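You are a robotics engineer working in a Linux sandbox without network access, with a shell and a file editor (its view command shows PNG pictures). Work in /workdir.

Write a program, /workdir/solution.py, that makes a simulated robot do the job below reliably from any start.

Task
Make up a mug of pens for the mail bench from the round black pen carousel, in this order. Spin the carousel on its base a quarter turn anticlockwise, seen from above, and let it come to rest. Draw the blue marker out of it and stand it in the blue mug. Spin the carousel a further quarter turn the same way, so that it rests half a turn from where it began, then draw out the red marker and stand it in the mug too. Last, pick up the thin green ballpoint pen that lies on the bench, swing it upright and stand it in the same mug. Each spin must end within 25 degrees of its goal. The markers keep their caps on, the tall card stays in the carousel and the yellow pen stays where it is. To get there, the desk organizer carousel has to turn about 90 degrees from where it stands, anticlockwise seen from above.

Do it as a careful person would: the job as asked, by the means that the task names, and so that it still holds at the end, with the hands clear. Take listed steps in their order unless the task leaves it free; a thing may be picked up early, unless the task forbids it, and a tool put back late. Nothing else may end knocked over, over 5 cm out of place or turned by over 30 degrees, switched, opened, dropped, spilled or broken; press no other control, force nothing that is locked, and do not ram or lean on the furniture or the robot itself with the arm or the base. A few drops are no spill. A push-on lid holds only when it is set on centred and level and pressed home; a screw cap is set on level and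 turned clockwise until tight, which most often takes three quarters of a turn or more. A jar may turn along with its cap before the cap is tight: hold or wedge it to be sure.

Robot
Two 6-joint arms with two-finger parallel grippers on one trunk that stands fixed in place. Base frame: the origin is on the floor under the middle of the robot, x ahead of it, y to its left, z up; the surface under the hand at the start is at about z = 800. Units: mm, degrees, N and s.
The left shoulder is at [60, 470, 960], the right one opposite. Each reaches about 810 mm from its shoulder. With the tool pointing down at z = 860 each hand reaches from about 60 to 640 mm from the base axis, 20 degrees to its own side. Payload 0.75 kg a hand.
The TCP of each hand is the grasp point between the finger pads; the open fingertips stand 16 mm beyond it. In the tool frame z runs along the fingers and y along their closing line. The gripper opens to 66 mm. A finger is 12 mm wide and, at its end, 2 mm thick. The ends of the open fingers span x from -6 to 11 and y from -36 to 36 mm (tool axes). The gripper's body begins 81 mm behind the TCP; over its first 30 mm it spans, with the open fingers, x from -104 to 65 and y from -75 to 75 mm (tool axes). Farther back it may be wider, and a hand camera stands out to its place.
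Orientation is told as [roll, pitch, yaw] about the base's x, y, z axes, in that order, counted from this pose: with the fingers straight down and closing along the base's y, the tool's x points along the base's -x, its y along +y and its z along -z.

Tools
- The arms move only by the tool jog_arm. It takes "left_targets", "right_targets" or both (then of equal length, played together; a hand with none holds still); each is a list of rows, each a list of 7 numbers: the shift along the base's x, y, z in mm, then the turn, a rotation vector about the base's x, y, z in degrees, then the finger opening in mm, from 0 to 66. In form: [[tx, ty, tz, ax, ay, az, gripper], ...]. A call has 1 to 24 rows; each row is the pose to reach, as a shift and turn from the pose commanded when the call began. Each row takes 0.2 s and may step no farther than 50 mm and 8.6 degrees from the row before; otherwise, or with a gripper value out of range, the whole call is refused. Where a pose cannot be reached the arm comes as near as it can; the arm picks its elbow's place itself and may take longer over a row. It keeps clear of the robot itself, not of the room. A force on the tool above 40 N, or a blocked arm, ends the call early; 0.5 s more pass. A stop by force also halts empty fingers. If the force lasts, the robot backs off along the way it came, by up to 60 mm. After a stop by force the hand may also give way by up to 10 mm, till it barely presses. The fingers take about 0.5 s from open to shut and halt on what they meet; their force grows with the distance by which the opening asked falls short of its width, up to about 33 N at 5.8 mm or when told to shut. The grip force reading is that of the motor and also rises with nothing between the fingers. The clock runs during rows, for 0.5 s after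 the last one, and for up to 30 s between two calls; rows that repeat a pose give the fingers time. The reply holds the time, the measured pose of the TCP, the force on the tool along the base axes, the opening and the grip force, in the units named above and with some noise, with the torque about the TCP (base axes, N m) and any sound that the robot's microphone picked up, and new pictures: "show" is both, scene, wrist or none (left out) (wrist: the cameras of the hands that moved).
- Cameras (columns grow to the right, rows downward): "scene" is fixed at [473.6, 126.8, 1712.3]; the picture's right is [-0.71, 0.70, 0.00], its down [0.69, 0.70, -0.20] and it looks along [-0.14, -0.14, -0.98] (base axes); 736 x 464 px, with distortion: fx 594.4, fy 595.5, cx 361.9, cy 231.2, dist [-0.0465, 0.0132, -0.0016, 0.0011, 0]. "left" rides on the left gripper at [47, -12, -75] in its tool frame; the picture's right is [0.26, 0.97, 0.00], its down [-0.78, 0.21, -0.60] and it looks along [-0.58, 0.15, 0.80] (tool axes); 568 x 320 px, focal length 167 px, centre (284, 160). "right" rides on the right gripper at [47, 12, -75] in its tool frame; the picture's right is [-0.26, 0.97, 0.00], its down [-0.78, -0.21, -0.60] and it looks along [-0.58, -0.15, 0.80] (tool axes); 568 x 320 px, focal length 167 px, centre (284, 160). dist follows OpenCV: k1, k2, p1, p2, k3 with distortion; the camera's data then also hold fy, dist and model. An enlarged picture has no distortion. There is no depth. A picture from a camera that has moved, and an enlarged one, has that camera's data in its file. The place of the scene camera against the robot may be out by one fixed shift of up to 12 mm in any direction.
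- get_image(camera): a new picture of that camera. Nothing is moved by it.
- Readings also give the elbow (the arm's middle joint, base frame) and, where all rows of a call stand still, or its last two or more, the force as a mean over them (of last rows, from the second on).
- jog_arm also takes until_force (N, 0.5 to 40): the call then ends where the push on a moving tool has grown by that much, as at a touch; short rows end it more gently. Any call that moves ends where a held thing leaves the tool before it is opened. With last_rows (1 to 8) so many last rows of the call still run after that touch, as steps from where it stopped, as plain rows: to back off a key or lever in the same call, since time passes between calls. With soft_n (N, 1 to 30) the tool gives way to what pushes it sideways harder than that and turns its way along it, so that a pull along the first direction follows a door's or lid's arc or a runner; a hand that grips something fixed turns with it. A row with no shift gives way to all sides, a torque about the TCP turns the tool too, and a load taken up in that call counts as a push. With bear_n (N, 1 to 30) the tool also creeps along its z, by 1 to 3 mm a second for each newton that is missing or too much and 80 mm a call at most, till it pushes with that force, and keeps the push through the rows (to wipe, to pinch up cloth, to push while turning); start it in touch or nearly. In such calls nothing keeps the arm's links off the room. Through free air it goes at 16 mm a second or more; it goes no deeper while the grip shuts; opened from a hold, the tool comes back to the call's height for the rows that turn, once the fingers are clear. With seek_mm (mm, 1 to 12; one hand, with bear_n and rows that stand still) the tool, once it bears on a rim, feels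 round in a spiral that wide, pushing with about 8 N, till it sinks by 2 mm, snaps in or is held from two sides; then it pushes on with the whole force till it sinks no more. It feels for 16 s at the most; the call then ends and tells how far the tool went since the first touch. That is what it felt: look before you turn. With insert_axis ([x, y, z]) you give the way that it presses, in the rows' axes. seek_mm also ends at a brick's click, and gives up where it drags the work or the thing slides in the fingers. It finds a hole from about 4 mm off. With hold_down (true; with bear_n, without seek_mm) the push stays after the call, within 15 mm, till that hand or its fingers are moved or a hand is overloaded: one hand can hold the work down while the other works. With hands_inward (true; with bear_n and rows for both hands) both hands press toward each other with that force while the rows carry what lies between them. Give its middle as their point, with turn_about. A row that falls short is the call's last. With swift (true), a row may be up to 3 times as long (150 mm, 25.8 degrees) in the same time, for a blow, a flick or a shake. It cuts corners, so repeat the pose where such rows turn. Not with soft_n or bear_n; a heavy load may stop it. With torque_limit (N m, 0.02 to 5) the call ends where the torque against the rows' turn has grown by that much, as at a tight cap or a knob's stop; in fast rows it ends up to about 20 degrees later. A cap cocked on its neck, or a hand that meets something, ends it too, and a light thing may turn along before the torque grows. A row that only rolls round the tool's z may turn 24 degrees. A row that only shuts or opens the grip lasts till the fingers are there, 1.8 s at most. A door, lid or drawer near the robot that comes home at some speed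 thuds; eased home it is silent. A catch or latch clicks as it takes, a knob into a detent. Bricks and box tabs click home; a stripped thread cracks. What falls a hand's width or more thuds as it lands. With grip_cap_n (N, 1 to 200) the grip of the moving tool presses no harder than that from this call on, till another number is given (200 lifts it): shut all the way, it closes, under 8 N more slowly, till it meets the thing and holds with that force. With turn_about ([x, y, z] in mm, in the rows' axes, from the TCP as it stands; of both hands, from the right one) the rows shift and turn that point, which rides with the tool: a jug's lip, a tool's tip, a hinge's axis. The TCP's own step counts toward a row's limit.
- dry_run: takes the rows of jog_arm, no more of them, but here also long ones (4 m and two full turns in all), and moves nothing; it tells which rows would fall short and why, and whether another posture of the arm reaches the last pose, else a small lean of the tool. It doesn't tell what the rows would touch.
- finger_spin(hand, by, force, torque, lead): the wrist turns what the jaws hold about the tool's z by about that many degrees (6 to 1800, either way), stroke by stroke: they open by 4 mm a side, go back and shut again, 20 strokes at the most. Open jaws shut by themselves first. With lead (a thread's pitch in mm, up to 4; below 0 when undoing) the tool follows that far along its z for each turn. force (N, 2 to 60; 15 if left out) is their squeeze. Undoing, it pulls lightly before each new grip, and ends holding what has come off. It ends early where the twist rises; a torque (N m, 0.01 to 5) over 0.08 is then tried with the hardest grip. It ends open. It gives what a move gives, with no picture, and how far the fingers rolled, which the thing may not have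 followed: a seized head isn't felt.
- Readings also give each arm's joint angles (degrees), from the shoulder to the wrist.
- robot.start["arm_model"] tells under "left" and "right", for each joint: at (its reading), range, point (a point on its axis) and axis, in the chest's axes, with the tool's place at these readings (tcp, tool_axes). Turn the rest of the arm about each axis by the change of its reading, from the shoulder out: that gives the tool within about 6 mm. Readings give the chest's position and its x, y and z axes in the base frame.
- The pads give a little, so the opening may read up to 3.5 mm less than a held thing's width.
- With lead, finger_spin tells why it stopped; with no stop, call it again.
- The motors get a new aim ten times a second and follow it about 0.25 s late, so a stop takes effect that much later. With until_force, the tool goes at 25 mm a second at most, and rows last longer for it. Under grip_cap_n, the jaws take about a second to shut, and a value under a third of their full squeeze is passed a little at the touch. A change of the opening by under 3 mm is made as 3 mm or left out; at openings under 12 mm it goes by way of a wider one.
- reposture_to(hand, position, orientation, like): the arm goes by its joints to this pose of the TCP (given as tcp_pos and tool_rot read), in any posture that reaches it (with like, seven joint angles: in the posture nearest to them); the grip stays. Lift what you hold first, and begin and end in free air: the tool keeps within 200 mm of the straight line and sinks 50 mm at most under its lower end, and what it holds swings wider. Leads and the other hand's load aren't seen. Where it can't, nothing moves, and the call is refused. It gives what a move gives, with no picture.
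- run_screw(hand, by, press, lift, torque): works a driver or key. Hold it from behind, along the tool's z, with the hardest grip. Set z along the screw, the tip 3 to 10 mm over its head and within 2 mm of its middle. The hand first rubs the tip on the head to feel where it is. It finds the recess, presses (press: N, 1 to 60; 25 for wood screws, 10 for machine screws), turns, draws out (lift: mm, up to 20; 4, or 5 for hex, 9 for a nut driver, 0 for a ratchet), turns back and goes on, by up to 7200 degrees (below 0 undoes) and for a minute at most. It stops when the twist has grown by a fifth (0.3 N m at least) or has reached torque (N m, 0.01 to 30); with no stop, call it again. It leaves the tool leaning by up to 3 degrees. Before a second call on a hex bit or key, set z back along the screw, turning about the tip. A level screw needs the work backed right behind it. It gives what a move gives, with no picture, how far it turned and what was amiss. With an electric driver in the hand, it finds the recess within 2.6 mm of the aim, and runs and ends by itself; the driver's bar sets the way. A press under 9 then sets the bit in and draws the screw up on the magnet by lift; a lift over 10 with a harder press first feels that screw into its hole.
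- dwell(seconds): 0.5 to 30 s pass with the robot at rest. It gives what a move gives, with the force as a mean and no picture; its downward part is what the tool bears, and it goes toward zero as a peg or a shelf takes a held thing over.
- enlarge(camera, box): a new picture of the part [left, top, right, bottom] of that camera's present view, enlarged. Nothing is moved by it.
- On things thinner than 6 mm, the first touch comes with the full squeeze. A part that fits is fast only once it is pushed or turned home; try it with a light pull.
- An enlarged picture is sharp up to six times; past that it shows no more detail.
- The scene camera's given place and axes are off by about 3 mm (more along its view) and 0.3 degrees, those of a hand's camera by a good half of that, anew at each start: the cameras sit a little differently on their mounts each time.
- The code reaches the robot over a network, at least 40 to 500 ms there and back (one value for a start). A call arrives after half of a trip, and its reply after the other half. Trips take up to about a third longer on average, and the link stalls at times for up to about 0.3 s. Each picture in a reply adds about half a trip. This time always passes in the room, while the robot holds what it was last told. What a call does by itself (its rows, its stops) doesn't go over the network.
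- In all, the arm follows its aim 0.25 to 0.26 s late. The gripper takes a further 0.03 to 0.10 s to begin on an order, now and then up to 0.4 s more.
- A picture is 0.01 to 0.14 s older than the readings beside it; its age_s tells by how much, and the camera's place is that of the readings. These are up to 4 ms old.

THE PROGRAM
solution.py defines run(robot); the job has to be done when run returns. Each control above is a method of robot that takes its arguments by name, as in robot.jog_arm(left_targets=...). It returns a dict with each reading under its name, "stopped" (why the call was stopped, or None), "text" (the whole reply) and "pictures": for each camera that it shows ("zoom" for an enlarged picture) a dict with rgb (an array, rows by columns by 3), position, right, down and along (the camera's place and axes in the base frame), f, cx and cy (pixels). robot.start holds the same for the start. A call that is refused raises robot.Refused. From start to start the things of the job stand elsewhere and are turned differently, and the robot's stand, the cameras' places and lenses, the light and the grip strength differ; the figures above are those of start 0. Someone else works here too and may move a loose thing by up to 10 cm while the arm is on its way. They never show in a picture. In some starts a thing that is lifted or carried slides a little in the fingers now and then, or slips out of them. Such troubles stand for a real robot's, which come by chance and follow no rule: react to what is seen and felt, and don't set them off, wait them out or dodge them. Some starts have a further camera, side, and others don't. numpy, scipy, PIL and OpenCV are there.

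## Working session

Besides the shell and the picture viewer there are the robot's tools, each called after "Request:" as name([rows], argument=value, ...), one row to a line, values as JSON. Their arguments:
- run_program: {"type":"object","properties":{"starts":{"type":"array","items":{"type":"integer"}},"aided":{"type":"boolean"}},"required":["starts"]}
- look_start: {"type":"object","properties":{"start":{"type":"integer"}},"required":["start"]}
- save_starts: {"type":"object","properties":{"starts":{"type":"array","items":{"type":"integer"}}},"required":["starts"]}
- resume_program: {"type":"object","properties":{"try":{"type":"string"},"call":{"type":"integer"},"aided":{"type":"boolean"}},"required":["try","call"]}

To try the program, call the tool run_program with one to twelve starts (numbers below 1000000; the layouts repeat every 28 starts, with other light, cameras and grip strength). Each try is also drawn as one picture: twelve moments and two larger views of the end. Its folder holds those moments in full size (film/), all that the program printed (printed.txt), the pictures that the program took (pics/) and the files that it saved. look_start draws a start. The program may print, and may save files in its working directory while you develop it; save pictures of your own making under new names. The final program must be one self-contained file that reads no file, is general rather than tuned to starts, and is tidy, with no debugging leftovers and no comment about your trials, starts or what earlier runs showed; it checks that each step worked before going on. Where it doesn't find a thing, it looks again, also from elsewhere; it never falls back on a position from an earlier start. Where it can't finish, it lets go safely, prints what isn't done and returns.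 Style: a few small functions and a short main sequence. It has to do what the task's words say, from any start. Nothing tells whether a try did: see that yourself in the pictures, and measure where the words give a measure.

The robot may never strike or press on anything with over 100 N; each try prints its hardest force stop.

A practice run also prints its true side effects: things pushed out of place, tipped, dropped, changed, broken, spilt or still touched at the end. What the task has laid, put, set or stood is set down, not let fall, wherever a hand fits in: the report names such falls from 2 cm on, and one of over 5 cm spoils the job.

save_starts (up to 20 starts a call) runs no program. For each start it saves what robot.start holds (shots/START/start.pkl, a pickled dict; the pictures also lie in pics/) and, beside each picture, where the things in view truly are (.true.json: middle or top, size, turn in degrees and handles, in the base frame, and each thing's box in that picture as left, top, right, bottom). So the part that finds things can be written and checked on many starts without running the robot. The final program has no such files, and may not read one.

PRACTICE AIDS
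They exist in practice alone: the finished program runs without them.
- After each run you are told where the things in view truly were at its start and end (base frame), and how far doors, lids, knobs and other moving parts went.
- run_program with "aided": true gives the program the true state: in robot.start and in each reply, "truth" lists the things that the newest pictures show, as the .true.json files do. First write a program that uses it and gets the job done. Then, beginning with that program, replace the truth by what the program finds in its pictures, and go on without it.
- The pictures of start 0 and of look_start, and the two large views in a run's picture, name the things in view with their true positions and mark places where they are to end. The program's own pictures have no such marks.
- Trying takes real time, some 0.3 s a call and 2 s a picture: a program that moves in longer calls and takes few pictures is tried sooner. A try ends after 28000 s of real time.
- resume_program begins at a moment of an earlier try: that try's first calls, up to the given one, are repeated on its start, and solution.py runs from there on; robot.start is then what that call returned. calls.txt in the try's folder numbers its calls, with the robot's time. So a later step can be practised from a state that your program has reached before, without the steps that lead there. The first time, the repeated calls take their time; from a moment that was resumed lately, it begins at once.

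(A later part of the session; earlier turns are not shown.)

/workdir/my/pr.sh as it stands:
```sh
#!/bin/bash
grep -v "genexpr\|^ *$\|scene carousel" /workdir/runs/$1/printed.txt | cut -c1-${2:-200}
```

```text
truly, at the end (base frame, mm): desk organizer carousel middle [502.0, -28.0, 900.0], turned to 178.3 degrees (shut 0.0, open 360.0); marker pen middle [424.0, 213.0, 886.0], turned -1.0 degrees; mug top [405.0, 208.0, 807.0], turned -179.0 degrees; marker pen middle [419.0, 229.0, 890.0], turned 114.0 degrees; ballpoint pen middle [422.0, 197.0, 873.0], turned -163.0 degrees; marker cap middle [454.0, 238.0, 969.0], turned 114.0 degrees; envelope middle [370.0, -500.0, 801.0], turned 90.0 degrees; marker cap middle [469.0, 224.0, 960.0], turned -1.0 degrees; envelope middle [370.0, 600.0, 801.0], turned 90.0 degrees; mug middle [387.0, 208.0, 847.0], turned -179.0 degrees; ballpoint pen middle [297.0, -105.0, 805.0], turned -180.0 degrees; weighing dish middle [390.0, -700.0, 821.0], turned 90.0 degrees
truly, parts that move: desk organizer carousel turns from 0 (shut) to 360 (open) degrees: 0 at the start, 0 to 178.3 on the way, 178.3 at the end; mail bench middle drawer slides from 0 (shut) to 357 (open) mm: 0 at the start, 0 to 0 on the way, 0 at the end; postage meter ink cover turns from 0 (shut) to 100 (open) degrees: -0 at the start, -0 to -0 on the way, -0 at the end; postage meter start key slides from 0 (shut) to 3 (open) mm: -0 at the start, -0 to -0 on the way, -0 at the end; postage meter zero key slides from 0 (shut) to 3 (open) mm: -0 at the start, -0 to -0 on the way, -0 at the end; postage meter clear key slides from 0 (shut) to 3 (open) mm: -0 at the start, -0 to -0 on the way, -0 at the end
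406.2 194.  775.8] up% [ 6.2  9.3 99.4] | foot err [  1.2 -14.  -24.2] top err [  7.1  -5.2 -24.8]
  [240] survey_mug    right blue marker s=0.45 foot [382.9 206.1 807. ] up% [48.3 11.2 86.8] | foot err [ 4.2  4.2 -4.4] top err [-2.2  1.5 -0.3]
  [240] survey_mug    right red marker  s=0.58 foot [391.4 227.  807. ] up% [36.   7.2 93. ] | foot err [ 7.8  7.1 -3. ] top err [-0.7  0.9  1.2]
  [240] survey_mug    right green pen   s=0.41 foot [402.  191.4 807. ] up% [35.  10.7 93. ] | mid err [ 4.6  1.9 -0.9] foot err [ 5.1  2.  -1.1] true yaw,tilt,z [-163.   68.  807.] az 17
  [242] find          scene carousel    s=0.80 foot [532.3 -31.1 800. ] up% [  0.   0. 100.] 
  [243] find          scene carousel    s=0.67 foot [532.7 -31.7 800. ] up% [  0.   0. 100.] 
  [244] angle 173 true [178.3]
Done: the carousel is half a turn round, and both markers and the green pen stand in the mug.

start 1003: the program ran to its end; ended at 380 s after 210 calls; force stops 0; side effects: none; picture: runs/016_start1003/film.png
truly, at the start (base frame, mm): desk organizer carousel middle [558.0, -31.0, 900.0], turned to 0.0 degrees (shut 0.0, open 360.0); marker pen middle [590.0, 60.0, 914.0], turned 180.0 degrees; marker pen middle [560.0, -120.0, 914.0], turned 180.0 degrees; ballpoint pen middle [363.0, 236.0, 805.0], turned 93.0 degrees; weighing dish middle [390.0, -700.0, 821.0], turned 90.0 degrees; open mailing carton middle [390.0, -880.0, 835.0], turned -90.0 degrees; mug middle [449.0, 235.0, 847.0], turned -1.0 degrees; envelope middle [370.0, -500.0, 801.0], turned 90.0 degrees; rate chart middle [499.0, -30.0, 999.0], turned 90.0 degrees; marker cap middle [590.0, 60.0, 1001.0], turned 180.0 degrees; seed packet middle [600.0, -660.0, 801.0], turned -90.0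 degrees; seed packet middle [600.0, -750.0, 801.0], turned -94.0 degrees; seed packet middle [600.0, -840.0, 801.0], turned -86.0 degrees; parcel middle [610.0, -470.0, 835.0], turned -84.0 degrees; marker cap middle [560.0, -120.0, 1001.0], turned 180.0 degrees; ballpoint pen middle [297.0, -105.0, 805.0], turned -180.0 degrees
truly, at the end (base frame, mm): desk organizer carousel middle [502.0, -30.0, 900.0], turned to 181.4 degrees (shut 0.0, open 360.0); marker pen middle [452.0, 234.0, 886.0], turned -3.0 degrees; mug top [431.0, 235.0, 807.0], turned -1.0 degrees; marker pen middle [447.0, 252.0, 889.0], turned 72.0 degrees; ballpoint pen middle [446.0, 219.0, 873.0], turned 15.0 degrees; envelope middle [370.0, -500.0, 801.0], turned 90.0 degrees; marker cap middle [487.0, 260.0, 966.0], turned 72.0 degrees; envelope middle [370.0, 600.0, 801.0], turned 90.0 degrees; marker cap middle [496.0, 245.0, 961.0], turned -3.0 degrees; mug middle [449.0, 235.0, 847.0], turned -1.0 degrees; ballpoint pen middle [297.0, -105.0, 805.0], turned -180.0 degrees; weighing dish middle [390.0, -700.0, 821.0], turned 90.0 degrees
truly, parts that move: desk organizer carousel turns from 0 (shut) to 360 (open) degrees: 0 at the start, 0 to 181.4 on the way, 181.4 at the end; postal scale tare key slides from 0 (shut) to 3 (open) mm: -0 at the start, -0 to -0 on the way, -0 at the end; postage meter clear key slides from 0 (shut) to 3 (open) mm: -0 at the start, -0 to -0 on the way, -0 at the end; postage meter zero key slides from 0 (shut) to 3 (open) mm: -0 at the start, -0 to -0 on the way, -0 at the end; postage meter ink cover turns from 0 (shut) to 100 (open) degrees: -0 at the start, -0 to -0 on the way, -0 at the end; postage meter start key slides from 0 (shut) to 3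 (open) mm: -0 at the start, -0 to -0 on the way, -0 at the end; mail bench left drawer slides from 0 (shut) to 357 (open) mm: 0 at the start, 0 to 0 on the way, 0 at the end
foot [431.2 247.4 802.2] up% [ 4.7  3.4 99.8] | foot err [ 0.2 12.4  2.2] top err [ 4.6 15.6  2.1]
  [206] survey_mug    right blue marker s=0.64 foot [416.3 242.1 807. ] up% [45.3  7.1 88.9] | foot err [ 9.6 -1.8 -4.2] top err [ 8.4 -6.  -3.2]
  [206] survey_mug    right red marker  s=0.67 foot [413.9 258.7 807. ] up% [41.3  6.8 90.8] | foot err [ 7.3 14.8 -4.2] top err [-1.9 10.1  0.7]
  [206] survey_mug    right green pen   s=0.78 foot [406.1 209.7 807. ] up% [47.4 18.8 86. ] | mid err [-6.7  3.9 -5.8] foot err [-11.3  -1.6  -2.6] true yaw,tilt,z [ 15.  65. 807.] az 22
  [208] find          scene carousel    s=0.54 foot [531.  -25.7 800. ] up% [  0.   0. 100.] 
  [209] find          scene carousel    s=0.54 foot [531.3 -23.6 800. ] up% [  0.   0. 100.] 
  [210] angle 184 true [181.4]
Done: the carousel is half a turn round, and both markers and the green pen stand in the mug.

start 20417: the program ran to its end; ended at 395 s after 233 calls; force stops 0; side effects: none; picture: runs/016_start20417/film.png
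truly, at the start (base frame, mm): desk organizer carousel middle [608.0, -31.0, 900.0], turned to 0.0 degrees (shut 0.0, open 360.0); marker pen middle [640.0, 60.0, 914.0], turned -180.0 degrees; mug top [444.0, 282.0, 807.0], turned -180.0 degrees; marker pen middle [610.0, -120.0, 914.0], turned -180.0 degrees; ballpoint pen middle [349.0, 152.0, 805.0], turned 62.0 degrees; ballpoint pen middle [347.0, -105.0, 805.0], turned -180.0 degrees; mug middle [426.0, 282.0, 847.0], turned -180.0 degrees; rate chart middle [549.0, -30.0, 999.0], turned 90.0 degrees; marker cap middle [610.0, -120.0, 1001.0], turned -180.0 degrees; marker cap middle [640.0, 60.0, 1001.0], turned -180.0 degrees; desk organizer middle [580.0, -30.0, 810.0], turned 90.0 degrees; clipped report middle [640.0, 310.0, 801.0], turned -180.0 degrees
truly, at the end (base frame, mm): desk organizer carousel middle [552.0, -26.0, 900.0], turned to 173.4 degrees (shut 0.0, open 360.0); marker pen middle [464.0, 284.0, 886.0], turned -65.0 degrees; mug top [444.0, 282.0, 807.0], turned -180.0 degrees; marker pen middle [458.0, 300.0, 889.0], turned 26.0 degrees; ballpoint pen middle [465.0, 267.0, 875.0], turned -147.0 degrees; marker cap middle [497.0, 313.0, 965.0], turned 26.0 degrees; marker cap middle [508.0, 298.0, 961.0], turned -65.0 degrees; envelope middle [420.0, -500.0, 801.0], turned 90.0 degrees; envelope middle [420.0, 600.0, 801.0], turned 90.0 degrees; mug middle [426.0, 282.0, 847.0], turned -180.0 degrees; ballpoint pen middle [347.0, -105.0, 805.0], turned -180.0 degrees
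truly, parts that move: desk organizer carousel turns from 0 (shut) to 360 (open) degrees: 0 at the start, 0 to 173.4 on the way, 173.4 at the end; mail bench middle drawer slides from 0 (shut) to 357 (open) mm: 0 at the start, 0 to 0 on the way, 0 at the end; mail bench left drawer slides from 0 (shut) to 357 (open) mm: 0 at the start, 0 to 0 on the way, 0 at the end; postage meter ink cover turns from 0 (shut) to 100 (open) degrees: -0 at the start, -0 to -0 on the way, -0 at the end; postage meter start key slides from 0 (shut) to 3 (open) mm: -0 at the start, -0 to -0 on the way, -0 at the end; postage meter zero key slides from 0 (shut) to 3 (open) mm: -0 at the start, -0 to -0 on the way, -0 at the end
436.1 272.1 774.4] up% [ 4.1 10.1 99.4] | foot err [ -7.9  -9.9 -25.6] top err [ -4.   -0.3 -26.1]
  [228] survey_mug    right blue marker s=0.45 foot [417.4 267.  807. ] up% [48.8 18.1 85.4] | foot err [-2.6 -3.  -4.1] top err [-5.   1.5 -3.6]
  [228] survey_mug    right red marker  s=0.56 foot [417.4 281.6 807. ] up% [43.4 18.4 88.2] | foot err [-0.8 -5.2 -4.6] top err [-4.3  1.5 -4.2]
  [228] survey_mug    right green pen   s=0.39 foot [445.2 248.3 807. ] up% [25.7 21.9 94.1] | mid err [-1.8 -3.4 -2.1] foot err [-1.7 -6.9 -1.4] true yaw,tilt,z [-147.   72.  807.] az 40
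  [231] find          scene carousel    s=0.42 foot [581.8 -30.9 800. ] up% [  0.   0. 100.] 
  [232] find          scene carousel    s=0.42 foot [582.3 -31.2 800. ] up% [  0.   0. 100.] 
  [233] angle 172 true [173.4]
Done: the carousel is half a turn round, and both markers and the green pen stand in the mug.

start 301288: the program ran to its end; ended at 369 s after 238 calls; force stops 0; side effects: none; picture: runs/016_start301288/film.png
truly, at the start (base frame, mm): desk organizer carousel middle [558.0, -31.0, 900.0], turned to 0.0 degrees (shut 0.0, open 360.0); marker pen middle [590.0, 60.0, 914.0], turned -180.0 degrees; mug top [423.0, 259.0, 807.0], turned -73.0 degrees; marker pen middle [560.0, -120.0, 914.0], turned -180.0 degrees; ballpoint pen middle [296.0, 22.0, 805.0], turned -92.0 degrees; rate chart middle [499.0, -30.0, 999.0], turned 90.0 degrees; mug middle [428.0, 242.0, 847.0], turned -73.0 degrees; marker cap middle [560.0, -120.0, 1001.0], turned -180.0 degrees; ballpoint pen middle [297.0, -105.0, 805.0], turned -180.0 degrees; marker cap middle [590.0, 60.0, 1001.0], turned -180.0 degrees; desk organizer middle [530.0, -30.0, 810.0], turned 90.0 degrees; clipped report middle [590.0, 310.0, 801.0], turned -180.0 degrees; parcel middle [600.0, -290.0, 830.0], turned -94.0 degrees; envelope middle [370.0, 600.0, 801.0], turned 90.0 degrees
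truly, at the end (base frame, mm): desk organizer carousel middle [502.0, -31.0, 900.0], turned to 184.9 degrees (shut 0.0, open 360.0); marker pen middle [441.0, 249.0, 887.0], turned -21.0 degrees; marker pen middle [443.0, 266.0, 888.0], turned 83.0 degrees; ballpoint pen middle [431.0, 235.0, 875.0], turned 177.0 degrees; envelope middle [370.0, -500.0, 801.0], turned 90.0 degrees; marker cap middle [485.0, 261.0, 964.0], turned 83.0 degrees; envelope middle [370.0, 600.0, 801.0], turned 90.0 degrees; marker cap middle [486.0, 242.0, 961.0], turned -21.0 degrees; mug middle [428.0, 242.0, 847.0], turned -73.0 degrees; ballpoint pen middle [297.0, -105.0, 805.0], turned -180.0 degrees; weighing dish middle [390.0, -700.0, 821.0], turned 90.0 degrees; parcel middle [610.0, -470.0, 835.0], turned -84.0 degrees
truly, parts that move: desk organizer carousel turns from 0 (shut) to 360 (open) degrees: 0 at the start, 0 to 184.9 on the way, 184.9 at the end; postage meter clear key slides from 0 (shut) to 3 (open) mm: -0 at the start, -0 to -0 on the way, -0 at the end; postage meter zero key slides from 0 (shut) to 3 (open) mm: -0 at the start, -0 to -0 on the way, -0 at the end; postage meter ink cover turns from 0 (shut) to 100 (open) degrees: -0 at the start, -0 to -0 on the way, -0 at the end; postage meter start key slides from 0 (shut) to 3 (open) mm: -0 at the start, -0 to -0 on the way, -0 at the end; mail bench left drawer slides from 0 (shut) to 357 (open) mm: 0 at the start, 0 to 0 on the way, 0 at the end
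9 foot [422.6 263.  797.4] up% [ 9.   5.  99.5] | foot err [-0.4  4.  -2.6] top err [ 8.1  8.8 -3.2]
  [234] survey_mug    right blue marker s=0.47 foot [394.6 252.1 807. ] up% [48.2 -9.  87.1] | foot err [-0.8 -4.  -5.1] top err [-7.9 -5.9 -1.1]
  [234] survey_mug    right red marker  s=0.49 foot [398.3 264.9 807. ] up% [45.7 -4.6 88.8] | foot err [-2.2 -6.2 -4.1] top err [-7.3 -3.8 -1.2]
  [234] survey_mug    right green pen   s=0.49 foot [409.8 237.3 807. ] up% [32.3 -5.9 94.4] | mid err [ 1.5 -1.9 -1.9] foot err [ 2.7  1.  -2.2] true yaw,tilt,z [177.  70. 807.] az -10
  [236] find          scene carousel    s=0.81 foot [530.9 -37.1 800. ] up% [  0.   0. 100.] 
  [237] find          scene carousel    s=0.70 foot [529.9 -38.1 800. ] up% [  0.   0. 100.] 
  [238] angle 192 true [184.9]
Done: the carousel is half a turn round, and both markers and the green pen stand in the mug.

start 777001: the program ran to its end; ended at 358 s after 228 calls; force stops 0; side effects: none; picture: runs/016_start777001/film.png
truly, at the start (base frame, mm): desk organizer carousel middle [608.0, -31.0, 900.0], turned to 0.0 degrees (shut 0.0, open 360.0); marker pen middle [640.0, 60.0, 914.0], turned 180.0 degrees; mug top [484.0, 239.0, 807.0], turned -108.0 degrees; marker pen middle [610.0, -120.0, 914.0], turned 180.0 degrees; ballpoint pen middle [334.0, 5.0, 805.0], turned -78.0 degrees; mug middle [479.0, 222.0, 847.0], turned -108.0 degrees; ballpoint pen middle [347.0, -105.0, 805.0], turned -180.0 degrees; rate chart middle [549.0, -30.0, 999.0], turned 90.0 degrees; marker cap middle [610.0, -120.0, 1001.0], turned 180.0 degrees; marker cap middle [640.0, 60.0, 1001.0], turned 180.0 degrees; desk organizer middle [580.0, -30.0, 810.0], turned 90.0 degrees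; mail bench middle drawer middle [491.0, 0.0, 675.0], slid to 0.0 (shut 0.0, open 357.0); clipped report middle [640.0, 310.0, 801.0], turned -180.0 degrees; parcel middle [650.0, -290.0, 830.0], turned -94.0 degrees; envelope middle [420.0, -500.0, 801.0], turned 90.0 degrees
truly, at the end (base frame, mm): desk organizer carousel middle [552.0, -27.0, 900.0], turned to 176.3 degrees (shut 0.0, open 360.0); marker pen middle [504.0, 241.0, 886.0], turned -3.0 degrees; mug top [484.0, 239.0, 807.0], turned -108.0 degrees; marker pen middle [499.0, 257.0, 889.0], turned 90.0 degrees; ballpoint pen middle [486.0, 214.0, 877.0], turned -106.0 degrees; envelope middle [420.0, -500.0, 801.0], turned 90.0 degrees; envelope middle [420.0, 600.0, 801.0], turned 90.0 degrees; marker cap middle [538.0, 269.0, 965.0], turned 90.0 degrees; marker cap middle [548.0, 253.0, 961.0], turned -3.0 degrees; ballpoint pen middle [347.0, -105.0, 805.0], turned -180.0 degrees; mug middle [479.0, 222.0, 847.0], turned -108.0 degrees
truly, parts that move: desk organizer carousel turns from 0 (shut) to 360 (open) degrees: 0 at the start, 0 to 176.3 on the way, 176.3 at the end; mail bench middle drawer slides from 0 (shut) to 357 (open) mm: 0 at the start, 0 to 0 on the way, 0 at the end; postage meter clear key slides from 0 (shut) to 3 (open) mm: -0 at the start, -0 to -0 on the way, -0 at the end; postage meter ink cover turns from 0 (shut) to 100 (open) degrees: -0 at the start, -0 to -0 on the way, -0 at the end; postage meter start key slides from 0 (shut) to 3 (open) mm: -0 at the start, -0 to -0 on the way, -0 at the end; postage meter zero key slides from 0 (shut) to 3 (open) mm: -0 at the start, -0 to -0 on the way, -0 at the end
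1.8 789.6] up% [ 3.8  8.9 99.5] | foot err [  4.9   2.8 -10.4] top err [  8.5  11.3 -10.9]
  [224] survey_mug    right blue marker s=0.55 foot [461.4 229.8 807. ] up% [41.8 11.3 90.2] | foot err [ 1.5  0.8 -3.8] top err [-15.2  -4.    5.6]
  [224] survey_mug    right red marker  s=0.57 foot [458.6 245.8 807. ] up% [35.8  9.6 92.9] | foot err [-0.6  1.  -4.5] top err [-19.4  -7.6   5.1]
  [224] survey_mug    right green pen   s=0.56 foot [488.5 215.3 807. ] up% [-11.3  -4.6  99.3] | mid err [-5.4 -1.9 -0.5] foot err [2.5 1.3 0. ] true yaw,tilt,z [-106.   90.  807.] az -158
  [226] find          scene carousel    s=0.83 foot [569.4 -32.7 800. ] up% [  0.   0. 100.] 
  [227] find          scene carousel    s=0.84 foot [571.2 -34.  800. ] up% [  0.   0. 100.] 
  [228] angle 177 true [176.3]
Done: the carousel is half a turn round, and both markers and the green pen stand in the mug.

start 5150: the program ran to its end; ended at 452 s after 257 calls; force stops 0; side effects: none; picture: runs/016_start5150/film.png
truly, at the start (base frame, mm): desk organizer carousel middle [558.0, 19.0, 900.0], turned to 0.0 degrees (shut 0.0, open 360.0); marker pen middle [590.0, 110.0, 914.0], turned 180.0 degrees; ballpoint pen middle [334.0, 192.0, 805.0], turned -97.0 degrees; rate chart middle [499.0, 20.0, 999.0], turned 90.0 degrees; ballpoint pen middle [297.0, -55.0, 805.0], turned -180.0 degrees; marker cap middle [560.0, -70.0, 1001.0], turned 180.0 degrees; desk organizer middle [530.0, 20.0, 810.0], turned 90.0 degrees; marker cap middle [590.0, 110.0, 1001.0], turned 180.0 degrees; mug middle [426.0, 344.0, 847.0], turned -57.0 degrees; parcel middle [600.0, -240.0, 830.0], turned -94.0 degrees; mail bench middle drawer middle [441.0, 50.0, 675.0], slid to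 0.0 (shut 0.0, open 357.0); envelope middle [370.0, -450.0, 801.0], turned 90.0 degrees; clipped report middle [590.0, 360.0, 801.0], turned -180.0 degrees
truly, at the end (base frame, mm): desk organizer carousel middle [503.0, 21.0, 900.0], turned to 177.8 degrees (shut 0.0, open 360.0); marker pen middle [440.0, 369.0, 893.0], turned -54.0 degrees; marker pen middle [438.0, 351.0, 888.0], turned 67.0 degrees; ballpoint pen middle [397.0, 357.0, 877.0], turned -127.0 degrees; marker cap middle [467.0, 380.0, 975.0], turned -54.0 degrees; marker cap middle [478.0, 361.0, 965.0], turned 67.0 degrees; envelope middle [370.0, -450.0, 801.0], turned 90.0 degrees; mug middle [426.0, 344.0, 847.0], turned -57.0 degrees; envelope middle [370.0, 650.0, 801.0], turned 90.0 degrees; weighing dish middle [390.0, -650.0, 821.0], turned 90.0 degrees; parcel middle [610.0, -420.0, 835.0], turned -84.0 degrees
truly, parts that move: desk organizer carousel turns from 0 (shut) to 360 (open) degrees: 0 at the start, 0 to 177.8 on the way, 177.8 at the end; mail bench middle drawer slides from 0 (shut) to 357 (open) mm: 0 at the start, 0 to 0 on the way, 0 at the end; mail bench left drawer slides from 0 (shut) to 357 (open) mm: 0 at the start, 0 to 0 on the way, 0 at the end; postage meter ink cover turns from 0 (shut) to 100 (open) degrees: -0 at the start, -0 to -0 on the way, -0 at the end; postage meter start key slides from 0 (shut) to 3 (open) mm: -0 at the start, -0 to -0 on the way, -0 at the end
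[422.9 363.5 793.3] up% [ 3.   7.3 99.7] | foot err [ 6.9  4.5 -6.7] top err [ 9.7 11.4 -7. ]
  [252] survey_mug    right blue marker s=0.67 foot [420.3 364.8 807. ] up% [24.7  8.3 96.6] | foot err [ 7.6  6.9 -3.1] top err [-5.1 -1.8  1.6]
  [252] survey_mug    right red marker  s=0.73 foot [404.  347.8 807. ] up% [39.4  6.4 91.7] | foot err [ 6.3  6.8 -3.4] top err [-6.3 -3.2  3.6]
  [252] survey_mug    right green pen   s=0.78 foot [412.7 375.3 807. ] up% [-20.4 -19.7  95.9] | mid err [ 1.4  4.5 -2.9] foot err [13.5 15.4 -0.1] true yaw,tilt,z [-127.   93.  807.] az -136
  [255] find          scene carousel    s=0.63 foot [525.9  16.5 800. ] up% [  0.   0. 100.] 
  [256] find          scene carousel    s=0.63 foot [527.5  16.  800. ] up% [  0.   0. 100.] 
  [257] angle 175 true [177.8]
Done: the carousel is half a turn round, and both markers and the green pen stand in the mug.

start 64123: the program ran to its end; ended at 383 s after 221 calls; force stops 0; side effects: none; picture: runs/016_start64123/film.png
truly, at the start (base frame, mm): desk organizer carousel middle [558.0, -31.0, 900.0], turned to 0.0 degrees (shut 0.0, open 360.0); marker pen middle [590.0, 60.0, 914.0], turned 180.0 degrees; mug top [402.0, 252.0, 807.0], turned -55.0 degrees; marker pen middle [560.0, -120.0, 914.0], turned 180.0 degrees; ballpoint pen middle [315.0, 90.0, 805.0], turned 78.0 degrees; mug middle [412.0, 237.0, 847.0], turned -55.0 degrees; weighing dish middle [390.0, -700.0, 821.0], turned 90.0 degrees; rate chart middle [499.0, -30.0, 999.0], turned 90.0 degrees; marker cap middle [590.0, 60.0, 1001.0], turned 180.0 degrees; open mailing carton middle [390.0, -880.0, 835.0], turned -90.0 degrees; envelope middle [370.0, -500.0, 801.0], turned 90.0 degrees;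 ballpoint pen middle [297.0, -105.0, 805.0], turned -180.0 degrees; desk organizer middle [530.0, -30.0, 810.0], turned 90.0 degrees; marker cap middle [560.0, -120.0, 1001.0], turned 180.0 degrees; seed packet middle [600.0, -750.0, 801.0], turned -94.0 degrees; seed packet middle [600.0, -660.0, 801.0], turned -90.0 degrees
truly, at the end (base frame, mm): desk organizer carousel middle [502.0, -30.0, 900.0], turned to 180.7 degrees (shut 0.0, open 360.0); marker pen middle [428.0, 256.0, 893.0], turned -32.0 degrees; mug top [402.0, 252.0, 807.0], turned -55.0 degrees; marker pen middle [422.0, 239.0, 889.0], turned 74.0 degrees; ballpoint pen middle [390.0, 257.0, 877.0], turned 162.0 degrees; marker cap middle [453.0, 264.0, 976.0], turned -32.0 degrees; envelope middle [370.0, -500.0, 801.0], turned 90.0 degrees; marker cap middle [462.0, 243.0, 967.0], turned 74.0 degrees; envelope middle [370.0, 600.0, 801.0], turned 90.0 degrees; mug middle [412.0, 237.0, 847.0], turned -55.0 degrees; ballpoint pen middle [297.0, -105.0, 805.0], turned -180.0 degrees; weighing dish middle [390.0, -700.0, 821.0], turned 90.0 degrees
truly, parts that move: desk organizer carousel turns from 0 (shut) to 360 (open) degrees: 0 at the start, 0 to 180.7 on the way, 180.7 at the end; mail bench right drawer slides from 0 (shut) to 357 (open) mm: 0 at the start, 0 to 0 on the way, 0 at the end; mail bench middle drawer slides from 0 (shut) to 357 (open) mm: 0 at the start, 0 to 0 on the way, 0 at the end; postage meter ink cover turns from 0 (shut) to 100 (open) degrees: -0 at the start, -0 to -0 on the way, -0 at the end; postage meter start key slides from 0 (shut) to 3 (open) mm: -0 at the start, -0 to -0 on the way, -0 at the end; postage meter zero key slides from 0 (shut) to 3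 (open) mm: -0 at the start, -0 to -0 on the way, -0 at the end; mail bench left drawer slides from 0 (shut) to 357 (open) mm: 0 at the start, 0 to 0 on the way, 0 at the end
4.3 232.6 785.3] up% [13.2  2.6 99.1] | foot err [  2.3 -19.4 -14.7] top err [ 14.8 -16.9 -15.5]
  [217] survey_mug    right blue marker s=0.46 foot [403.2 258.8 807. ] up% [25.6  6.5 96.4] | foot err [ 0.5 10.8 -2.1] top err [-5.7  5.4  0.1]
  [217] survey_mug    right red marker  s=0.60 foot [385.4 246.8 807. ] up% [39.3 -0.6 92. ] | foot err [ 3.5 11.8 -3.8] top err [-9.   1.4  2.3]
  [217] survey_mug    right green pen   s=0.55 foot [395.9 274.2 807. ] up% [-10.8 -13.8  98.5] | mid err [-1.7  7.5 -1.1] foot err [ 5.9 17.2  0. ] true yaw,tilt,z [162.  90. 807.] az -128
  [219] find          scene carousel    s=0.82 foot [526.3 -27.8 800. ] up% [  0.   0. 100.] 
  [220] find          scene carousel    s=0.83 foot [527.5 -28.4 800. ] up% [  0.   0. 100.] 
  [221] angle 181 true [180.7]
Done: the carousel is half a turn round, and both markers and the green pen stand in the mug.

start 912345: the program ran to its end; ended at 372 s after 240 calls; force stops 0; side effects: none; picture: runs/016_start912345/film.png
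truly, at the start (base frame, mm): desk organizer carousel middle [558.0, -31.0, 900.0], turned to 0.0 degrees (shut 0.0, open 360.0); marker pen middle [590.0, 60.0, 914.0], turned 180.0 degrees; mug top [405.0, 208.0, 807.0], turned -179.0 degrees; marker pen middle [560.0, -120.0, 914.0], turned 180.0 degrees; ballpoint pen middle [291.0, 96.0, 805.0], turned 49.0 degrees; rate chart middle [499.0, -30.0, 999.0], turned 90.0 degrees; mug middle [387.0, 208.0, 847.0], turned -179.0 degrees; ballpoint pen middle [297.0, -105.0, 805.0], turned -180.0 degrees; marker cap middle [560.0, -120.0, 1001.0], turned 180.0 degrees; marker cap middle [590.0, 60.0, 1001.0], turned 180.0 degrees; desk organizer middle [530.0, -30.0, 810.0], turned 90.0 degrees; parcel middle [600.0, -290.0, 830.0], turned -94.0 degrees; mail bench middle drawer middle [441.0, 0.0, 675.0], slid to 0.0 (shut 0.0, open 357.0); clipped report middle [590.0, 310.0, 801.0], turned -180.0 degrees; envelope middle [370.0, -500.0, 801.0], turned 90.0 degrees
truly, at the end (base frame, mm): desk organizer carousel middle [502.0, -28.0, 900.0], turned to 178.0 degrees (shut 0.0, open 360.0); marker pen middle [425.0, 210.0, 886.0], turned -26.0 degrees; mug top [405.0, 208.0, 807.0], turned -179.0 degrees; marker pen middle [423.0, 193.0, 890.0], turned 48.0 degrees; ballpoint pen middle [390.0, 223.0, 877.0], turned 96.0 degrees; envelope middle [370.0, -500.0, 801.0], turned 90.0 degrees; envelope middle [370.0, 600.0, 801.0], turned 90.0 degrees; marker cap middle [471.0, 209.0, 960.0], turned -26.0 degrees; marker cap middle [462.0, 192.0, 968.0], turned 48.0 degrees; mug middle [387.0, 208.0, 847.0], turned -179.0 degrees; ballpoint pen middle [297.0, -105.0, 805.0], turned -180.0 degrees; weighing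 dish middle [390.0, -700.0, 821.0], turned 90.0 degrees
truly, parts that move: desk organizer carousel turns from 0 (shut) to 360 (open) degrees: 0 at the start, 0 to 178 on the way, 178 at the end; mail bench middle drawer slides from 0 (shut) to 357 (open) mm: 0 at the start, 0 to 0 on the way, 0 at the end; postage meter ink cover turns from 0 (shut) to 100 (open) degrees: -0 at the start, -0 to -0 on the way, -0 at the end; postage meter start key slides from 0 (shut) to 3 (open) mm: -0 at the start, -0 to -0 on the way, -0 at the end; postage meter zero key slides from 0 (shut) to 3 (open) mm: -0 at the start, -0 to -0 on the way, -0 at the end
 195.  773.8] up% [ 6.7 11.6 99.1] | foot err [  0.9 -13.  -26.2] top err [  7.3  -2.  -27. ]
  [236] survey_mug    right blue marker s=0.30 foot [370.9 200.9 807. ] up% [46.3 -0.  88.6] | foot err [-12.8   6.9  -4.3] top err [-9.5  9.1 -5.9]
  [236] survey_mug    right red marker  s=0.68 foot [385.6 183.8 807. ] up% [44.   0.5 89.8] | foot err [  1.9 -10.2  -4.3] top err [ 0.4 -6.8 -3.6]
  [236] survey_mug    right green pen   s=0.46 foot [399.9 224.8 807. ] up% [ -8.5 -11.3  99. ] | mid err [ 4.  -6.1 -0.7] foot err [9.9 1.8 0. ] true yaw,tilt,z [ 96.  90. 807.] az -127
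  [238] find          scene carousel    s=0.74 foot [534.3 -39.9 800. ] up% [  0.   0. 100.] 
  [239] find          scene carousel    s=0.72 foot [534.6 -39.9 800. ] up% [  0.   0. 100.] 
  [240] angle 178 true [178.0]
Done: the carousel is half a turn round, and both markers and the green pen stand in the mug.

start 480022: the program ran to its end; ended at 364 s after 230 calls; force stops 0; side effects: none; picture: runs/016_start480022/film.png
truly, at the start (base frame, mm): desk organizer carousel middle [608.0, -31.0, 900.0], turned to 0.0 degrees (shut 0.0, open 360.0); marker pen middle [640.0, 60.0, 914.0], turned 180.0 degrees; mug top [505.0, 286.0, 807.0], turned 163.0 degrees; marker pen middle [610.0, -120.0, 914.0], turned 180.0 degrees; ballpoint pen middle [330.0, 144.0, 805.0], turned 105.0 degrees; mug middle [488.0, 291.0, 847.0], turned 163.0 degrees; ballpoint pen middle [347.0, -105.0, 805.0], turned -180.0 degrees; rate chart middle [549.0, -30.0, 999.0], turned 90.0 degrees; marker cap middle [610.0, -120.0, 1001.0], turned 180.0 degrees; marker cap middle [640.0, 60.0, 1001.0], turned 180.0 degrees; clipped report middle [640.0, 310.0, 801.0], turned -180.0 degrees; desk organizer middle [580.0, -30.0, 810.0], turned 90.0 degrees; mail bench middle drawer middle [491.0, 0.0, 675.0], slid to 0.0 (shut 0.0, open 357.0); parcel middle [650.0, -290.0, 830.0], turned -94.0 degrees; envelope middle [420.0, 600.0, 801.0], turned 90.0 degrees; clipped report middle [640.0, 540.0, 801.0], turned 178.0 degrees
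truly, at the end (base frame, mm): desk organizer carousel middle [552.0, -34.0, 900.0], turned to 187.9 degrees (shut 0.0, open 360.0); marker pen middle [518.0, 310.0, 886.0], turned -32.0 degrees; mug top [505.0, 295.0, 807.0], turned 179.0 degrees; marker pen middle [528.0, 296.0, 888.0], turned 94.0 degrees; ballpoint pen middle [503.0, 319.0, 874.0], turned 29.0 degrees; envelope middle [420.0, -500.0, 801.0], turned 90.0 degrees; marker cap middle [556.0, 336.0, 961.0], turned -32.0 degrees; marker cap middle [562.0, 319.0, 965.0], turned 94.0 degrees; envelope middle [420.0, 600.0, 801.0], turned 90.0 degrees; mug middle [487.0, 295.0, 847.0], turned 179.0 degrees; ballpoint pen middle [347.0, -105.0, 805.0], turned -180.0 degrees
truly, parts that move: desk organizer carousel turns from 0 (shut) to 360 (open) degrees: 0 at the start, 0 to 188.7 on the way, 187.9 at the end; mail bench middle drawer slides from 0 (shut) to 357 (open) mm: 0 at the start, 0 to 0 on the way, 0 at the end; postage meter clear key slides from 0 (shut) to 3 (open) mm: -0 at the start, -0 to -0 on the way, -0 at the end; postage meter ink cover turns from 0 (shut) to 100 (open) degrees: -0 at the start, -0 to -0 on the way, -0 at the end; postage meter start key slides from 0 (shut) to 3 (open) mm: -0 at the start, -0 to -0 on the way, -0 at the end; postage meter zero key slides from 0 (shut) to 3 (open) mm: -0 at the start, -0 to -0 on the way, -0 at the end
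507.1 303.8 783.3] up% [ 1.5  7.1 99.7] | foot err [  2.1   8.8 -16.7] top err [  3.5  15.6 -16.9]
  [226] survey_mug    right blue marker s=0.46 foot [490.7 287.  807. ] up% [34.7 27.2 89.8] | foot err [10.7  3.  -4. ] top err [-6.3 -1.6  5.1]
  [226] survey_mug    right red marker  s=0.63 foot [502.8 278.6 807. ] up% [31.3 21.5 92.5] | foot err [ 9.1  5.8 -3.3] top err [-6.3 -4.   5.2]
  [226] survey_mug    right green pen   s=0.69 foot [469.  290.8 807. ] up% [36.  26.7 89.4] | mid err [-8.8 -9.6 -4.4] foot err [-12.1 -16.1  -1.6] true yaw,tilt,z [ 29.  69. 807.] az 37
  [228] find          scene carousel    s=0.80 foot [577.8 -28.5 800. ] up% [  0.   0. 100.] 
  [229] find          scene carousel    s=0.77 foot [578.1 -30.6 800. ] up% [  0.   0. 100.] 
  [230] angle 190 true [187.9]
Done: the carousel is half a turn round, and both markers and the green pen stand in the mug.
```

```bash
cd /workdir; grep -H "Setback\|Not done\|Traceback" runs/016*/printed.txt; for r in runs/016*; do echo $r $(grep -h "angle" $r/printed.txt | sed 's/.*angle \([-0-9]*\) true \[\(.*\)\]/\1\/\2/'); done; OMP_NUM_THREADS=1 python3 my/t_draw.py red 016 | cut -c1-200; my/pr.sh 016_start480022 190 | grep -v "view_of_mug\|find  " | sed -n 5,120p
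```

```text
runs/016_start1003 0/0.0 0/0.0 74/74.4 90/90.5 90/90.5 89/90.5 89/90.5 168/169.8 183/181.4 184/181.4 184/181.4
runs/016_start20417 -1/0.0 -1/0.0 68/68.1 89/89.6 88/89.6 91/89.6 88/89.6 158/157.4 173/173.4 173/173.4 172/173.4
runs/016_start21 0/0.0 0/0.0 70/70.4 90/91.3 91/91.3 91/91.3 91/91.3 161/160.2 179/178.3 180/178.3 173/178.3
runs/016_start27 -1/0.0 -1/0.0 81/82.1 87/87.0 85/87.0 87/87.0 87/87.0 156/154.6 179/178.7 179/178.7 179/178.7
runs/016_start301288 -1/0.0 -1/0.0 72/71.3 88/86.9 87/86.9 89/86.9 89/86.9 153/157.1 184/184.9 183/184.9 192/184.9
runs/016_start43 1/0.0 1/0.0 63/62.7 88/86.9 88/86.9 91/86.9 91/86.9 155/154.8 181/184.1 182/184.1 188/184.1
runs/016_start47 0/0.0 1/0.0 77/76.5 88/87.8 88/87.8 88/87.8 88/87.8 152/150.2 167/167.2 167/167.2 164/167.2 172/167.2 164/167.2 172/167.2
runs/016_start480022 0/0.0 0/0.0 67/67.8 89/89.5 89/89.5 89/89.5 89/89.5 160/159.4 181/181.4 181/181.4 190/187.9
runs/016_start5150 0/0.0 0/0.0 75/72.5 85/85.6 86/85.6 86/85.6 86/85.6 157/155.7 175/177.8 176/177.8 175/177.8
runs/016_start64123 0/0.0 0/0.0 64/64.7 93/91.6 91/91.6 93/91.7 93/91.7 165/164.5 180/180.6 180/180.6 181/180.7
runs/016_start777001 0/0.0 0/0.0 68/69.1 86/85.1 86/85.1 86/85.1 86/85.1 154/153.6 177/176.1 177/176.1 177/176.3
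runs/016_start912345 0/0.0 0/0.0 73/72.7 89/88.3 89/88.3 91/88.3 90/88.3 153/155.0 178/178.0 178/178.0 178/178.0
016_start1003 rot [  7.  -64.3 -81.5] top z 1033 1030 s 0.90 tcp-top [-0.1  0.2 -9.7] | pre [0. 0. 0.] grasp [0. 0. 0.] lift [0. 0. 0.] gap 15.0 15.0 lean [0.  1.1]
016_start20417 rot [ -6.7 -67.7 -18.6] top z 1021 1023 s 0.97 tcp-top [-1.  -0.4 -9.4] | pre [0. 0. 0.] grasp [0. 0. 0.] lift [0. 0. 0.] gap 14.9 14.9 lean [0. 0.]
016_start21 rot [ 11.1 -62.8 -80.2] top z 1013 1018 s 0.86 tcp-top [ 0.1  0.5 -9. ] | pre [0. 0. 0.] grasp [0. 0. 0.] lift [0. 0. 0.] gap 13.3 13.3 lean [ 0.  -1.1]
016_start27 rot [ -7.2 -64.2 -73.6] top z 1032 1030 s 0.81 tcp-top [ 0.1 -1.5 -7.5] | pre [0. 0. 0.] grasp [0. 0. 0.] lift [0. 0. 0.] gap 14.1 14.1 lean [-1.1 -1.1]
016_start301288 rot [ -8.7 -61.1 -62.7] top z 1036 1034 s 0.86 tcp-top [-2.  -1.  -8.2] | pre [0. 0. 0.] grasp [0. 0. 0.] lift [0. 0. 0.] gap 13.4 13.4 lean [1.1 1.1]
016_start43 rot [ -6.3 -67.  -64. ] top z 1019 1021 s 0.88 tcp-top [ -0.4   0.9 -10. ] | pre [0. 0. 0.] grasp [0. 0. 0.] lift [0. 0. 0.] gap 12.7 12.7 lean [2.3 1.1]
016_start47 rot [ -9.5 -72.7 -45.9] top z 1034 1032 s 0.89 tcp-top [ 0.3 -0.1 -8.7] | pre [0. 0. 0.] grasp [0. 0. 0.] lift [0. 0. 0.] gap 13.7 13.7 lean [1.1 1.1]
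016_start480022 rot [-10.6 -67.6 -50.1] top z 1027 1025 s 0.90 tcp-top [  0.2  -1.  -11. ] | pre [0. 0. 0.] grasp [0.  0.  7.3] lift [0.  0.  6.5] gap 13.7 13.5 lean [5.7 2.3]
016_start5150 rot [  6.1 -65.9 -85.2] top z 1019 1023 s 0.84 tcp-top [-0.4 -0.7 -8.8] | pre [0. 0. 0.] grasp [0. 0. 0.] lift [0. 0. 0.] gap 13.4 13.4 lean [51.4  4.6]
016_start64123 rot [ -0.7 -66.3 -69.2] top z 1028 1028 s 0.87 tcp-top [ 0.5 -0.4 -9.3] | pre [0. 0. 0.] grasp [0.  0.  0.1] lift [0.  0.  0.1] gap 14.5 14.5 lean [0. 0.]
016_start777001 rot [ -2.7 -69.7 -57.7] top z 1030 1031 s 0.89 tcp-top [  0.1  -0.2 -10.9] | pre [0. 0. 0.] grasp [0. 0. 0.] lift [0.  0.  0.2] gap 14.0 14.0 lean [1.1 0. ]
016_start912345 rot [ 12.2 -63.  -76.2] top z 1013 1017 s 0.89 tcp-top [ 0.4  0.1 -8.9] | pre [0. 0. 0.] grasp [0. 0. 0.] lift [0. 0. 0.] gap 12.6 12.6 lean [-1.1 -1.1]
  [26] angle 89 true [89.5]
  [26] t=38.3 >survey_mug
  [38] angle 89 true [89.5]
  [39] find_in_cup   scene blue marker s=0.78 foot [489.8  25.3 826. ] up% [ -0.1   2.3 100. ] 
  [39] t=50.6 >draw_marker
       [(array([163.1,   0. ,  76.1]), array([-90.6,  -0. , -42.3])), -70]
       route [ 260.8  477.5 1132.7] -> [ 380.3  267.6 1071.7] [ 51.2 -59.  -62.5] -> [ 467.4   90.6 1035.6]
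  [44] aim           left  blue marker s=0.91 foot [474.7  25.9 824.8] up% [ 6.9 -2.2 99.7] | foot err [-15.3  -5.1  -1.2] top err [-1.6 -9.5 -1.7]
  [46] aim           left  blue marker s=0.90 foot [472.9  30.7 824. ] up% [ 8.9 -4.6 99.5] | foot err [-17.1  -0.3  -2. ] top err [ 0.7 -9.6 -3. ]
  [47] t=64.0 >grasp
       gap 14.8 tcp [490.2, 22.1, 1002.3] J [36.8, 26.6, 0.0, 83.3, 67.2, 33.1, -77.7]
  [48] t=65.8 <grasp 
        marker [491.  30. 826.] [  0.   0. 100.] 
        marker [670.  -1. 826.] [  0.   0. 100.] 
        mug [505. 286. 800.] [  0.   0. 100.] 
        pen [330. 144. 805.] [105.   0. 800.]
  [49] t=69.2 >stand_in_mug
       [(array([493.2, 279.3, 812. ]), array([29. ,  7.7, 95.4])), 0]
       route [ 492.1   20.5 1186.8] -> [ 476.4  349.9 1186.5] [ 58.2 -59.2 -55.8] -> [ 550.9  296.6 1184.7]
  [56] sight_held_rod right blue marker s=0.56 foot [ 505.3  295.2 1041.6] up% [15.9  2.3 98.7] | foot err [ 0.4  4.2 24.1] top err [-4.4  4.3 24.9]
  [66] sight_held_rod right blue marker s=0.69 foot [499.5 280.5 906.7] up% [29.   8.7 95.3] | foot err [5.5 3.5 6.8] top err [-0.3  5.   8.5]
  [72] jog left f=10 [] [  1.3  -0.6 -10. ]
  [72] t=108.8 >let_go 
        marker [486.  275.  809.1] [32.9  6.8 94.2] 
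        marker [670.  -1. 826.] [  0.   0. 100.] 
        mug [505. 286. 800.] [  0.   0. 100.] 
        pen [330. 144. 805.] [105.   0. 800.]
  [74] t=113.6 <let_go 
        marker [479.6 278.9 811.3] [51.6 11.5 84.9] 
        marker [670.  -1. 826.] [  0.   0. 100.] 
        mug [505. 286. 800.] [  0.   0. 100.] 
        pen [330. 144. 805.] [105.   0. 800.]
       route [ 514.3  291.2 1082.2] -> [ 303.3  445.8 1127.6] [ 52.5  -3.3 -85. ] -> [ 260.  480. 1130.]
  [79] t=123.1 >survey_mug
  [86] survey_mug    right blue marker s=0.57 foot [495.  283.8 807. ] up% [42.2  8.1 90.3] | foot err [15.4  4.9 -4.3] top err [-3.4 -1.7  6.5]
  [91] angle 89 true [89.5]
  [91] t=135.3 >push_round
  [94] angle 89 true [89.5]
  [102] angle 160 true [159.4]
  [111] angle 181 true [181.4]
  [111] t=165.0 >survey_mug
  [118] survey_mug    right blue marker s=0.57 foot [494.8 283.1 807. ] up% [42.3  8.6 90.2] | foot err [15.3  4.2 -4.3] top err [-3.3 -1.5  6.3]
  [122] angle 181 true [181.4]
  [123] find_in_cup   scene red marker  s=0.80 foot [550.1  46.2 826. ] up% [-1.7  6.2 99.8] | foot err [  70.6 -232.8   14.7] top err [ -36.  -243.3   44.5]
  [123] t=176.7 >draw_marker
       [(array([179.5,   0. ,  65.3]), array([-94. ,  -0. , -34.2])), -60]
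       route [ 257.2  480.6 1126.5] -> [ 270.2  474.2 1119. ] [ 45.8  -8.5 -88.5] -> [ 513.8  114.9 1040.9]
  [127] aim           left  red marker  s=0.89 foot [539.1  46.2 827. ] up% [ 4.3  0.3 99.9] | foot err [ -8.9 -12.8   1. ] top err [ -0.4 -12.3   0.8]
  [129] aim           left  red marker  s=0.90 foot [535.7  45.1 826. ] up% [ 7.8  0.3 99.7] | foot err [-12.3 -13.9  -0. ] top err [  3.2 -13.3  -0.6]
  [130] t=189.4 >grasp
       gap 13.7 tcp [552.4, 45.9, 1014.6] J [33.0, 29.4, 0.0, 80.4, 79.1, 26.5, -85.3]
  [131] t=191.6 <grasp 
        marker [540.   56.  826.2] [ 5.7  2.3 99.8] 
        marker [479.6 278.9 811.3] [51.6 11.5 84.9] 
        mug [505. 286. 800.] [  0.   0. 100.] 
        pen [330. 144. 805.] [105.   0. 800.]
  [132] jog left f=34 [] 
  [132] t=195.2 >stand_in_mug
       [(array([496.9, 263.7, 812. ]), array([21.1, 15.3, 96.5])), 13]
       route [ 558.    40.7 1218.9] -> [ 336.6  459.3 1218. ] [ 83.3   8.5 -54.7] -> [ 540.   301.8 1197.4]
  [139] sight_held_rod right red marker  s=0.63 foot [ 495.8  269.  1026.7] up% [16.5 13.5 97.7] | foot err [-0.  -2.9  8.4] top err [-3.7 -1.1  8.9]
  [146] sight_held_rod right red marker  s=0.69 foot [499.9 271.9 922.9] up% [19.8 15.9 96.7] | foot err [ 0.3 -0.8 10.5] top err [-4.2 -1.5 11.6]
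  [154] jog left f=6 [] [ 0.3  0.8 -6.2]
  [154] t=235.9 >let_go 
        marker [492.9 264.9 808.6] [24.  14.8 95.9] 
        marker [477.7 280.9 811.5] [51.5 13.7 84.6] 
        mug [505. 286. 800.] [  0.   0. 100.] 
        pen [330. 144. 805.] [105.   0. 800.]
  [156] t=239.7 <let_go 
        marker [487.5 266.9 811. ] [44.9 11.5 88.6] 
        marker [478.9 283.  810.8] [50.1 13.7 85.4] 
        mug [505. 286. 800.] [  0.   0. 100.] 
        pen [330. 144. 805.] [105.   0. 800.]
       route [ 506.8  290.  1085.1] -> [ 452.3  322.3 1090.4] [ 35.7   0.  -93.4] -> [ 260.  480. 1130.]
  [161] t=250.4 >survey_mug
  [169] survey_mug    right blue marker s=0.34 foot [482.8 287.6 807. ] up% [46.1 11.7 88. ] | foot err [ 3.9  4.6 -3.8] top err [-4.2  0.6  1.3]
  [169] survey_mug    right red marker  s=0.49 foot [493.8 276.4 807. ] up% [38.8  5.7 92. ] | foot err [ 6.3  9.5 -4. ] top err [-5.9 -2.   2.7]
  [171] t=264.0 >survey_mug
  [178] survey_mug    right blue marker s=0.34 foot [481.  280.5 807. ] up% [45.5 15.2 87.8] | foot err [ 2.1 -2.4 -3.8] top err [-7.2  0.6  0.8]
  [178] survey_mug    right red marker  s=0.50 foot [491.5 272.4 807. ] up% [40.6  9.3 90.9] | foot err [ 4.   5.5 -4. ] top err [-4.6  1.1  0.6]
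  [182] t=276.7 >pick_pen
       [(array([348.2,  68.2, 805. ]), array([-26.2,  96.5,  -0. ])), (array([103.3,   0. ,  61.4]), array([-90.6,  -0. , -42.3])), 0]
       route [ 263.   481.9 1135.9] -> [305.3 236.3 920.4] [ 10.6 -40.5 -90.8] -> [309.2 212.2 880.4]
  [186] aim           left  green pen   s=0.77 foot [359.4  29.7 805. ] up% [-27.6  96.1   0. ] | mid err [ 10.1 -47.    0. ] foot err [ 11.3 -46.6   0. ] true yaw,tilt,z [105.   0. 800.] az
       slid by 40.0
  [189] aim           left  green pen   s=0.75 foot [349.8  65.6 805. ] up% [-27.7  96.1   0. ] | mid err [  0.4 -11.1   0. ] foot err [  1.7 -10.7   0. ] true yaw,tilt,z [105.   0. 800.] az
       slid by 2.0
  [191] jog left f=6 [] [  2.8  -3.3 -13.5]
  [191] t=295.4 >grasp
       gap 8.4 tcp [317.8, 177.8, 815.3] J [41.9, 14.6, 0.0, 128.4, 42.1, 19.7, 109.9]
  [192] t=297.4 <grasp 
        marker [487.5 266.9 811. ] [44.9 11.5 88.6] 
        marker [478.9 283.  810.8] [50.1 13.7 85.4] 
        mug [505. 286. 800.] [  0.   0. 100.] 
        pen [329. 144. 805.] [105.   1. 800.]
  [193] t=299.8 >stand_in_mug
       [(array([491.3, 304.4, 812. ]), array([14.7,  4.2, 98.8])), -2]
       route [314.7 181.7 881.6] -> [ 469.1  255.2 1049.1] [ 41.8  25.9 -87.1] -> [ 502.8  301.  1132.9]
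  [199] sight_held_rod right green pen   s=0.72 foot [ 498.6  298.1 1042.5] up% [11.6  7.6 99. ] | mid err [-1.3  7.4  6.9] foot err [-1.4  4.9  7. ] true yaw,tilt,z [  19.   83. 1035.] az 3
  [207] sight_held_rod right green pen   s=0.71 foot [495.4 293.2 927.5] up% [17.3  3.5 98.4] | mid err [ 1.5  4.6 14.4] foot err [ 1.6  2.9 14.5] true yaw,tilt,z [  3.  80. 912.] az 11
  [212] jog left f=10 [] [ 1.1  0.1 -0.1]
  [212] t=337.4 >let_go 
        marker [477.9 283.  810.8] [50.1 13.7 85.4] 
        marker [487.5 267.9 811. ] [44.9 11.5 88.6] 
        mug [504. 286. 800.] [  0.   0. 100.] 
        pen [496. 304. 877.] [  6.  80. 807.]
  [214] t=341.1 <let_go 
        marker [480. 284. 811.] [43.2 29.5 85.2] 
        marker [493.7 272.8 810.3] [39.  26.4 88.2] 
        mug [505. 295. 800.] [  0.   0. 100.] 
        pen [503. 319. 874.] [ 29.  69. 807.]
       route [ 450.2  311.7 1043.9] -> [ 285.6  460.3 1117.3] [ 43.1  -0.6 -90.2] -> [ 260.  480. 1130.]
  [218] t=349.6 >survey_mug
  [226] survey_mug    right blue marker s=0.46 foot [490.7 287.  807. ] up% [34.7 27.2 89.8] | foot err [10.7  3.  -4. ] top err [-6.3 -1.6  5.1]
  [226] survey_mug    right red marker  s=0.63 foot [502.8 278.6 807. ] up% [31.3 21.5 92.5] | foot err [ 9.1  5.8 -3.3] top err [-6.3 -4.   5.2]
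  [226] survey_mug    right green pen   s=0.69 foot [469.  290.8 807. ] up% [36.  26.7 89.4] | mid err [-8.8 -9.6 -4.4] foot err [-12.1 -16.1  -1.6] true yaw,tilt,z [ 29.  69. 807.] az 37
```

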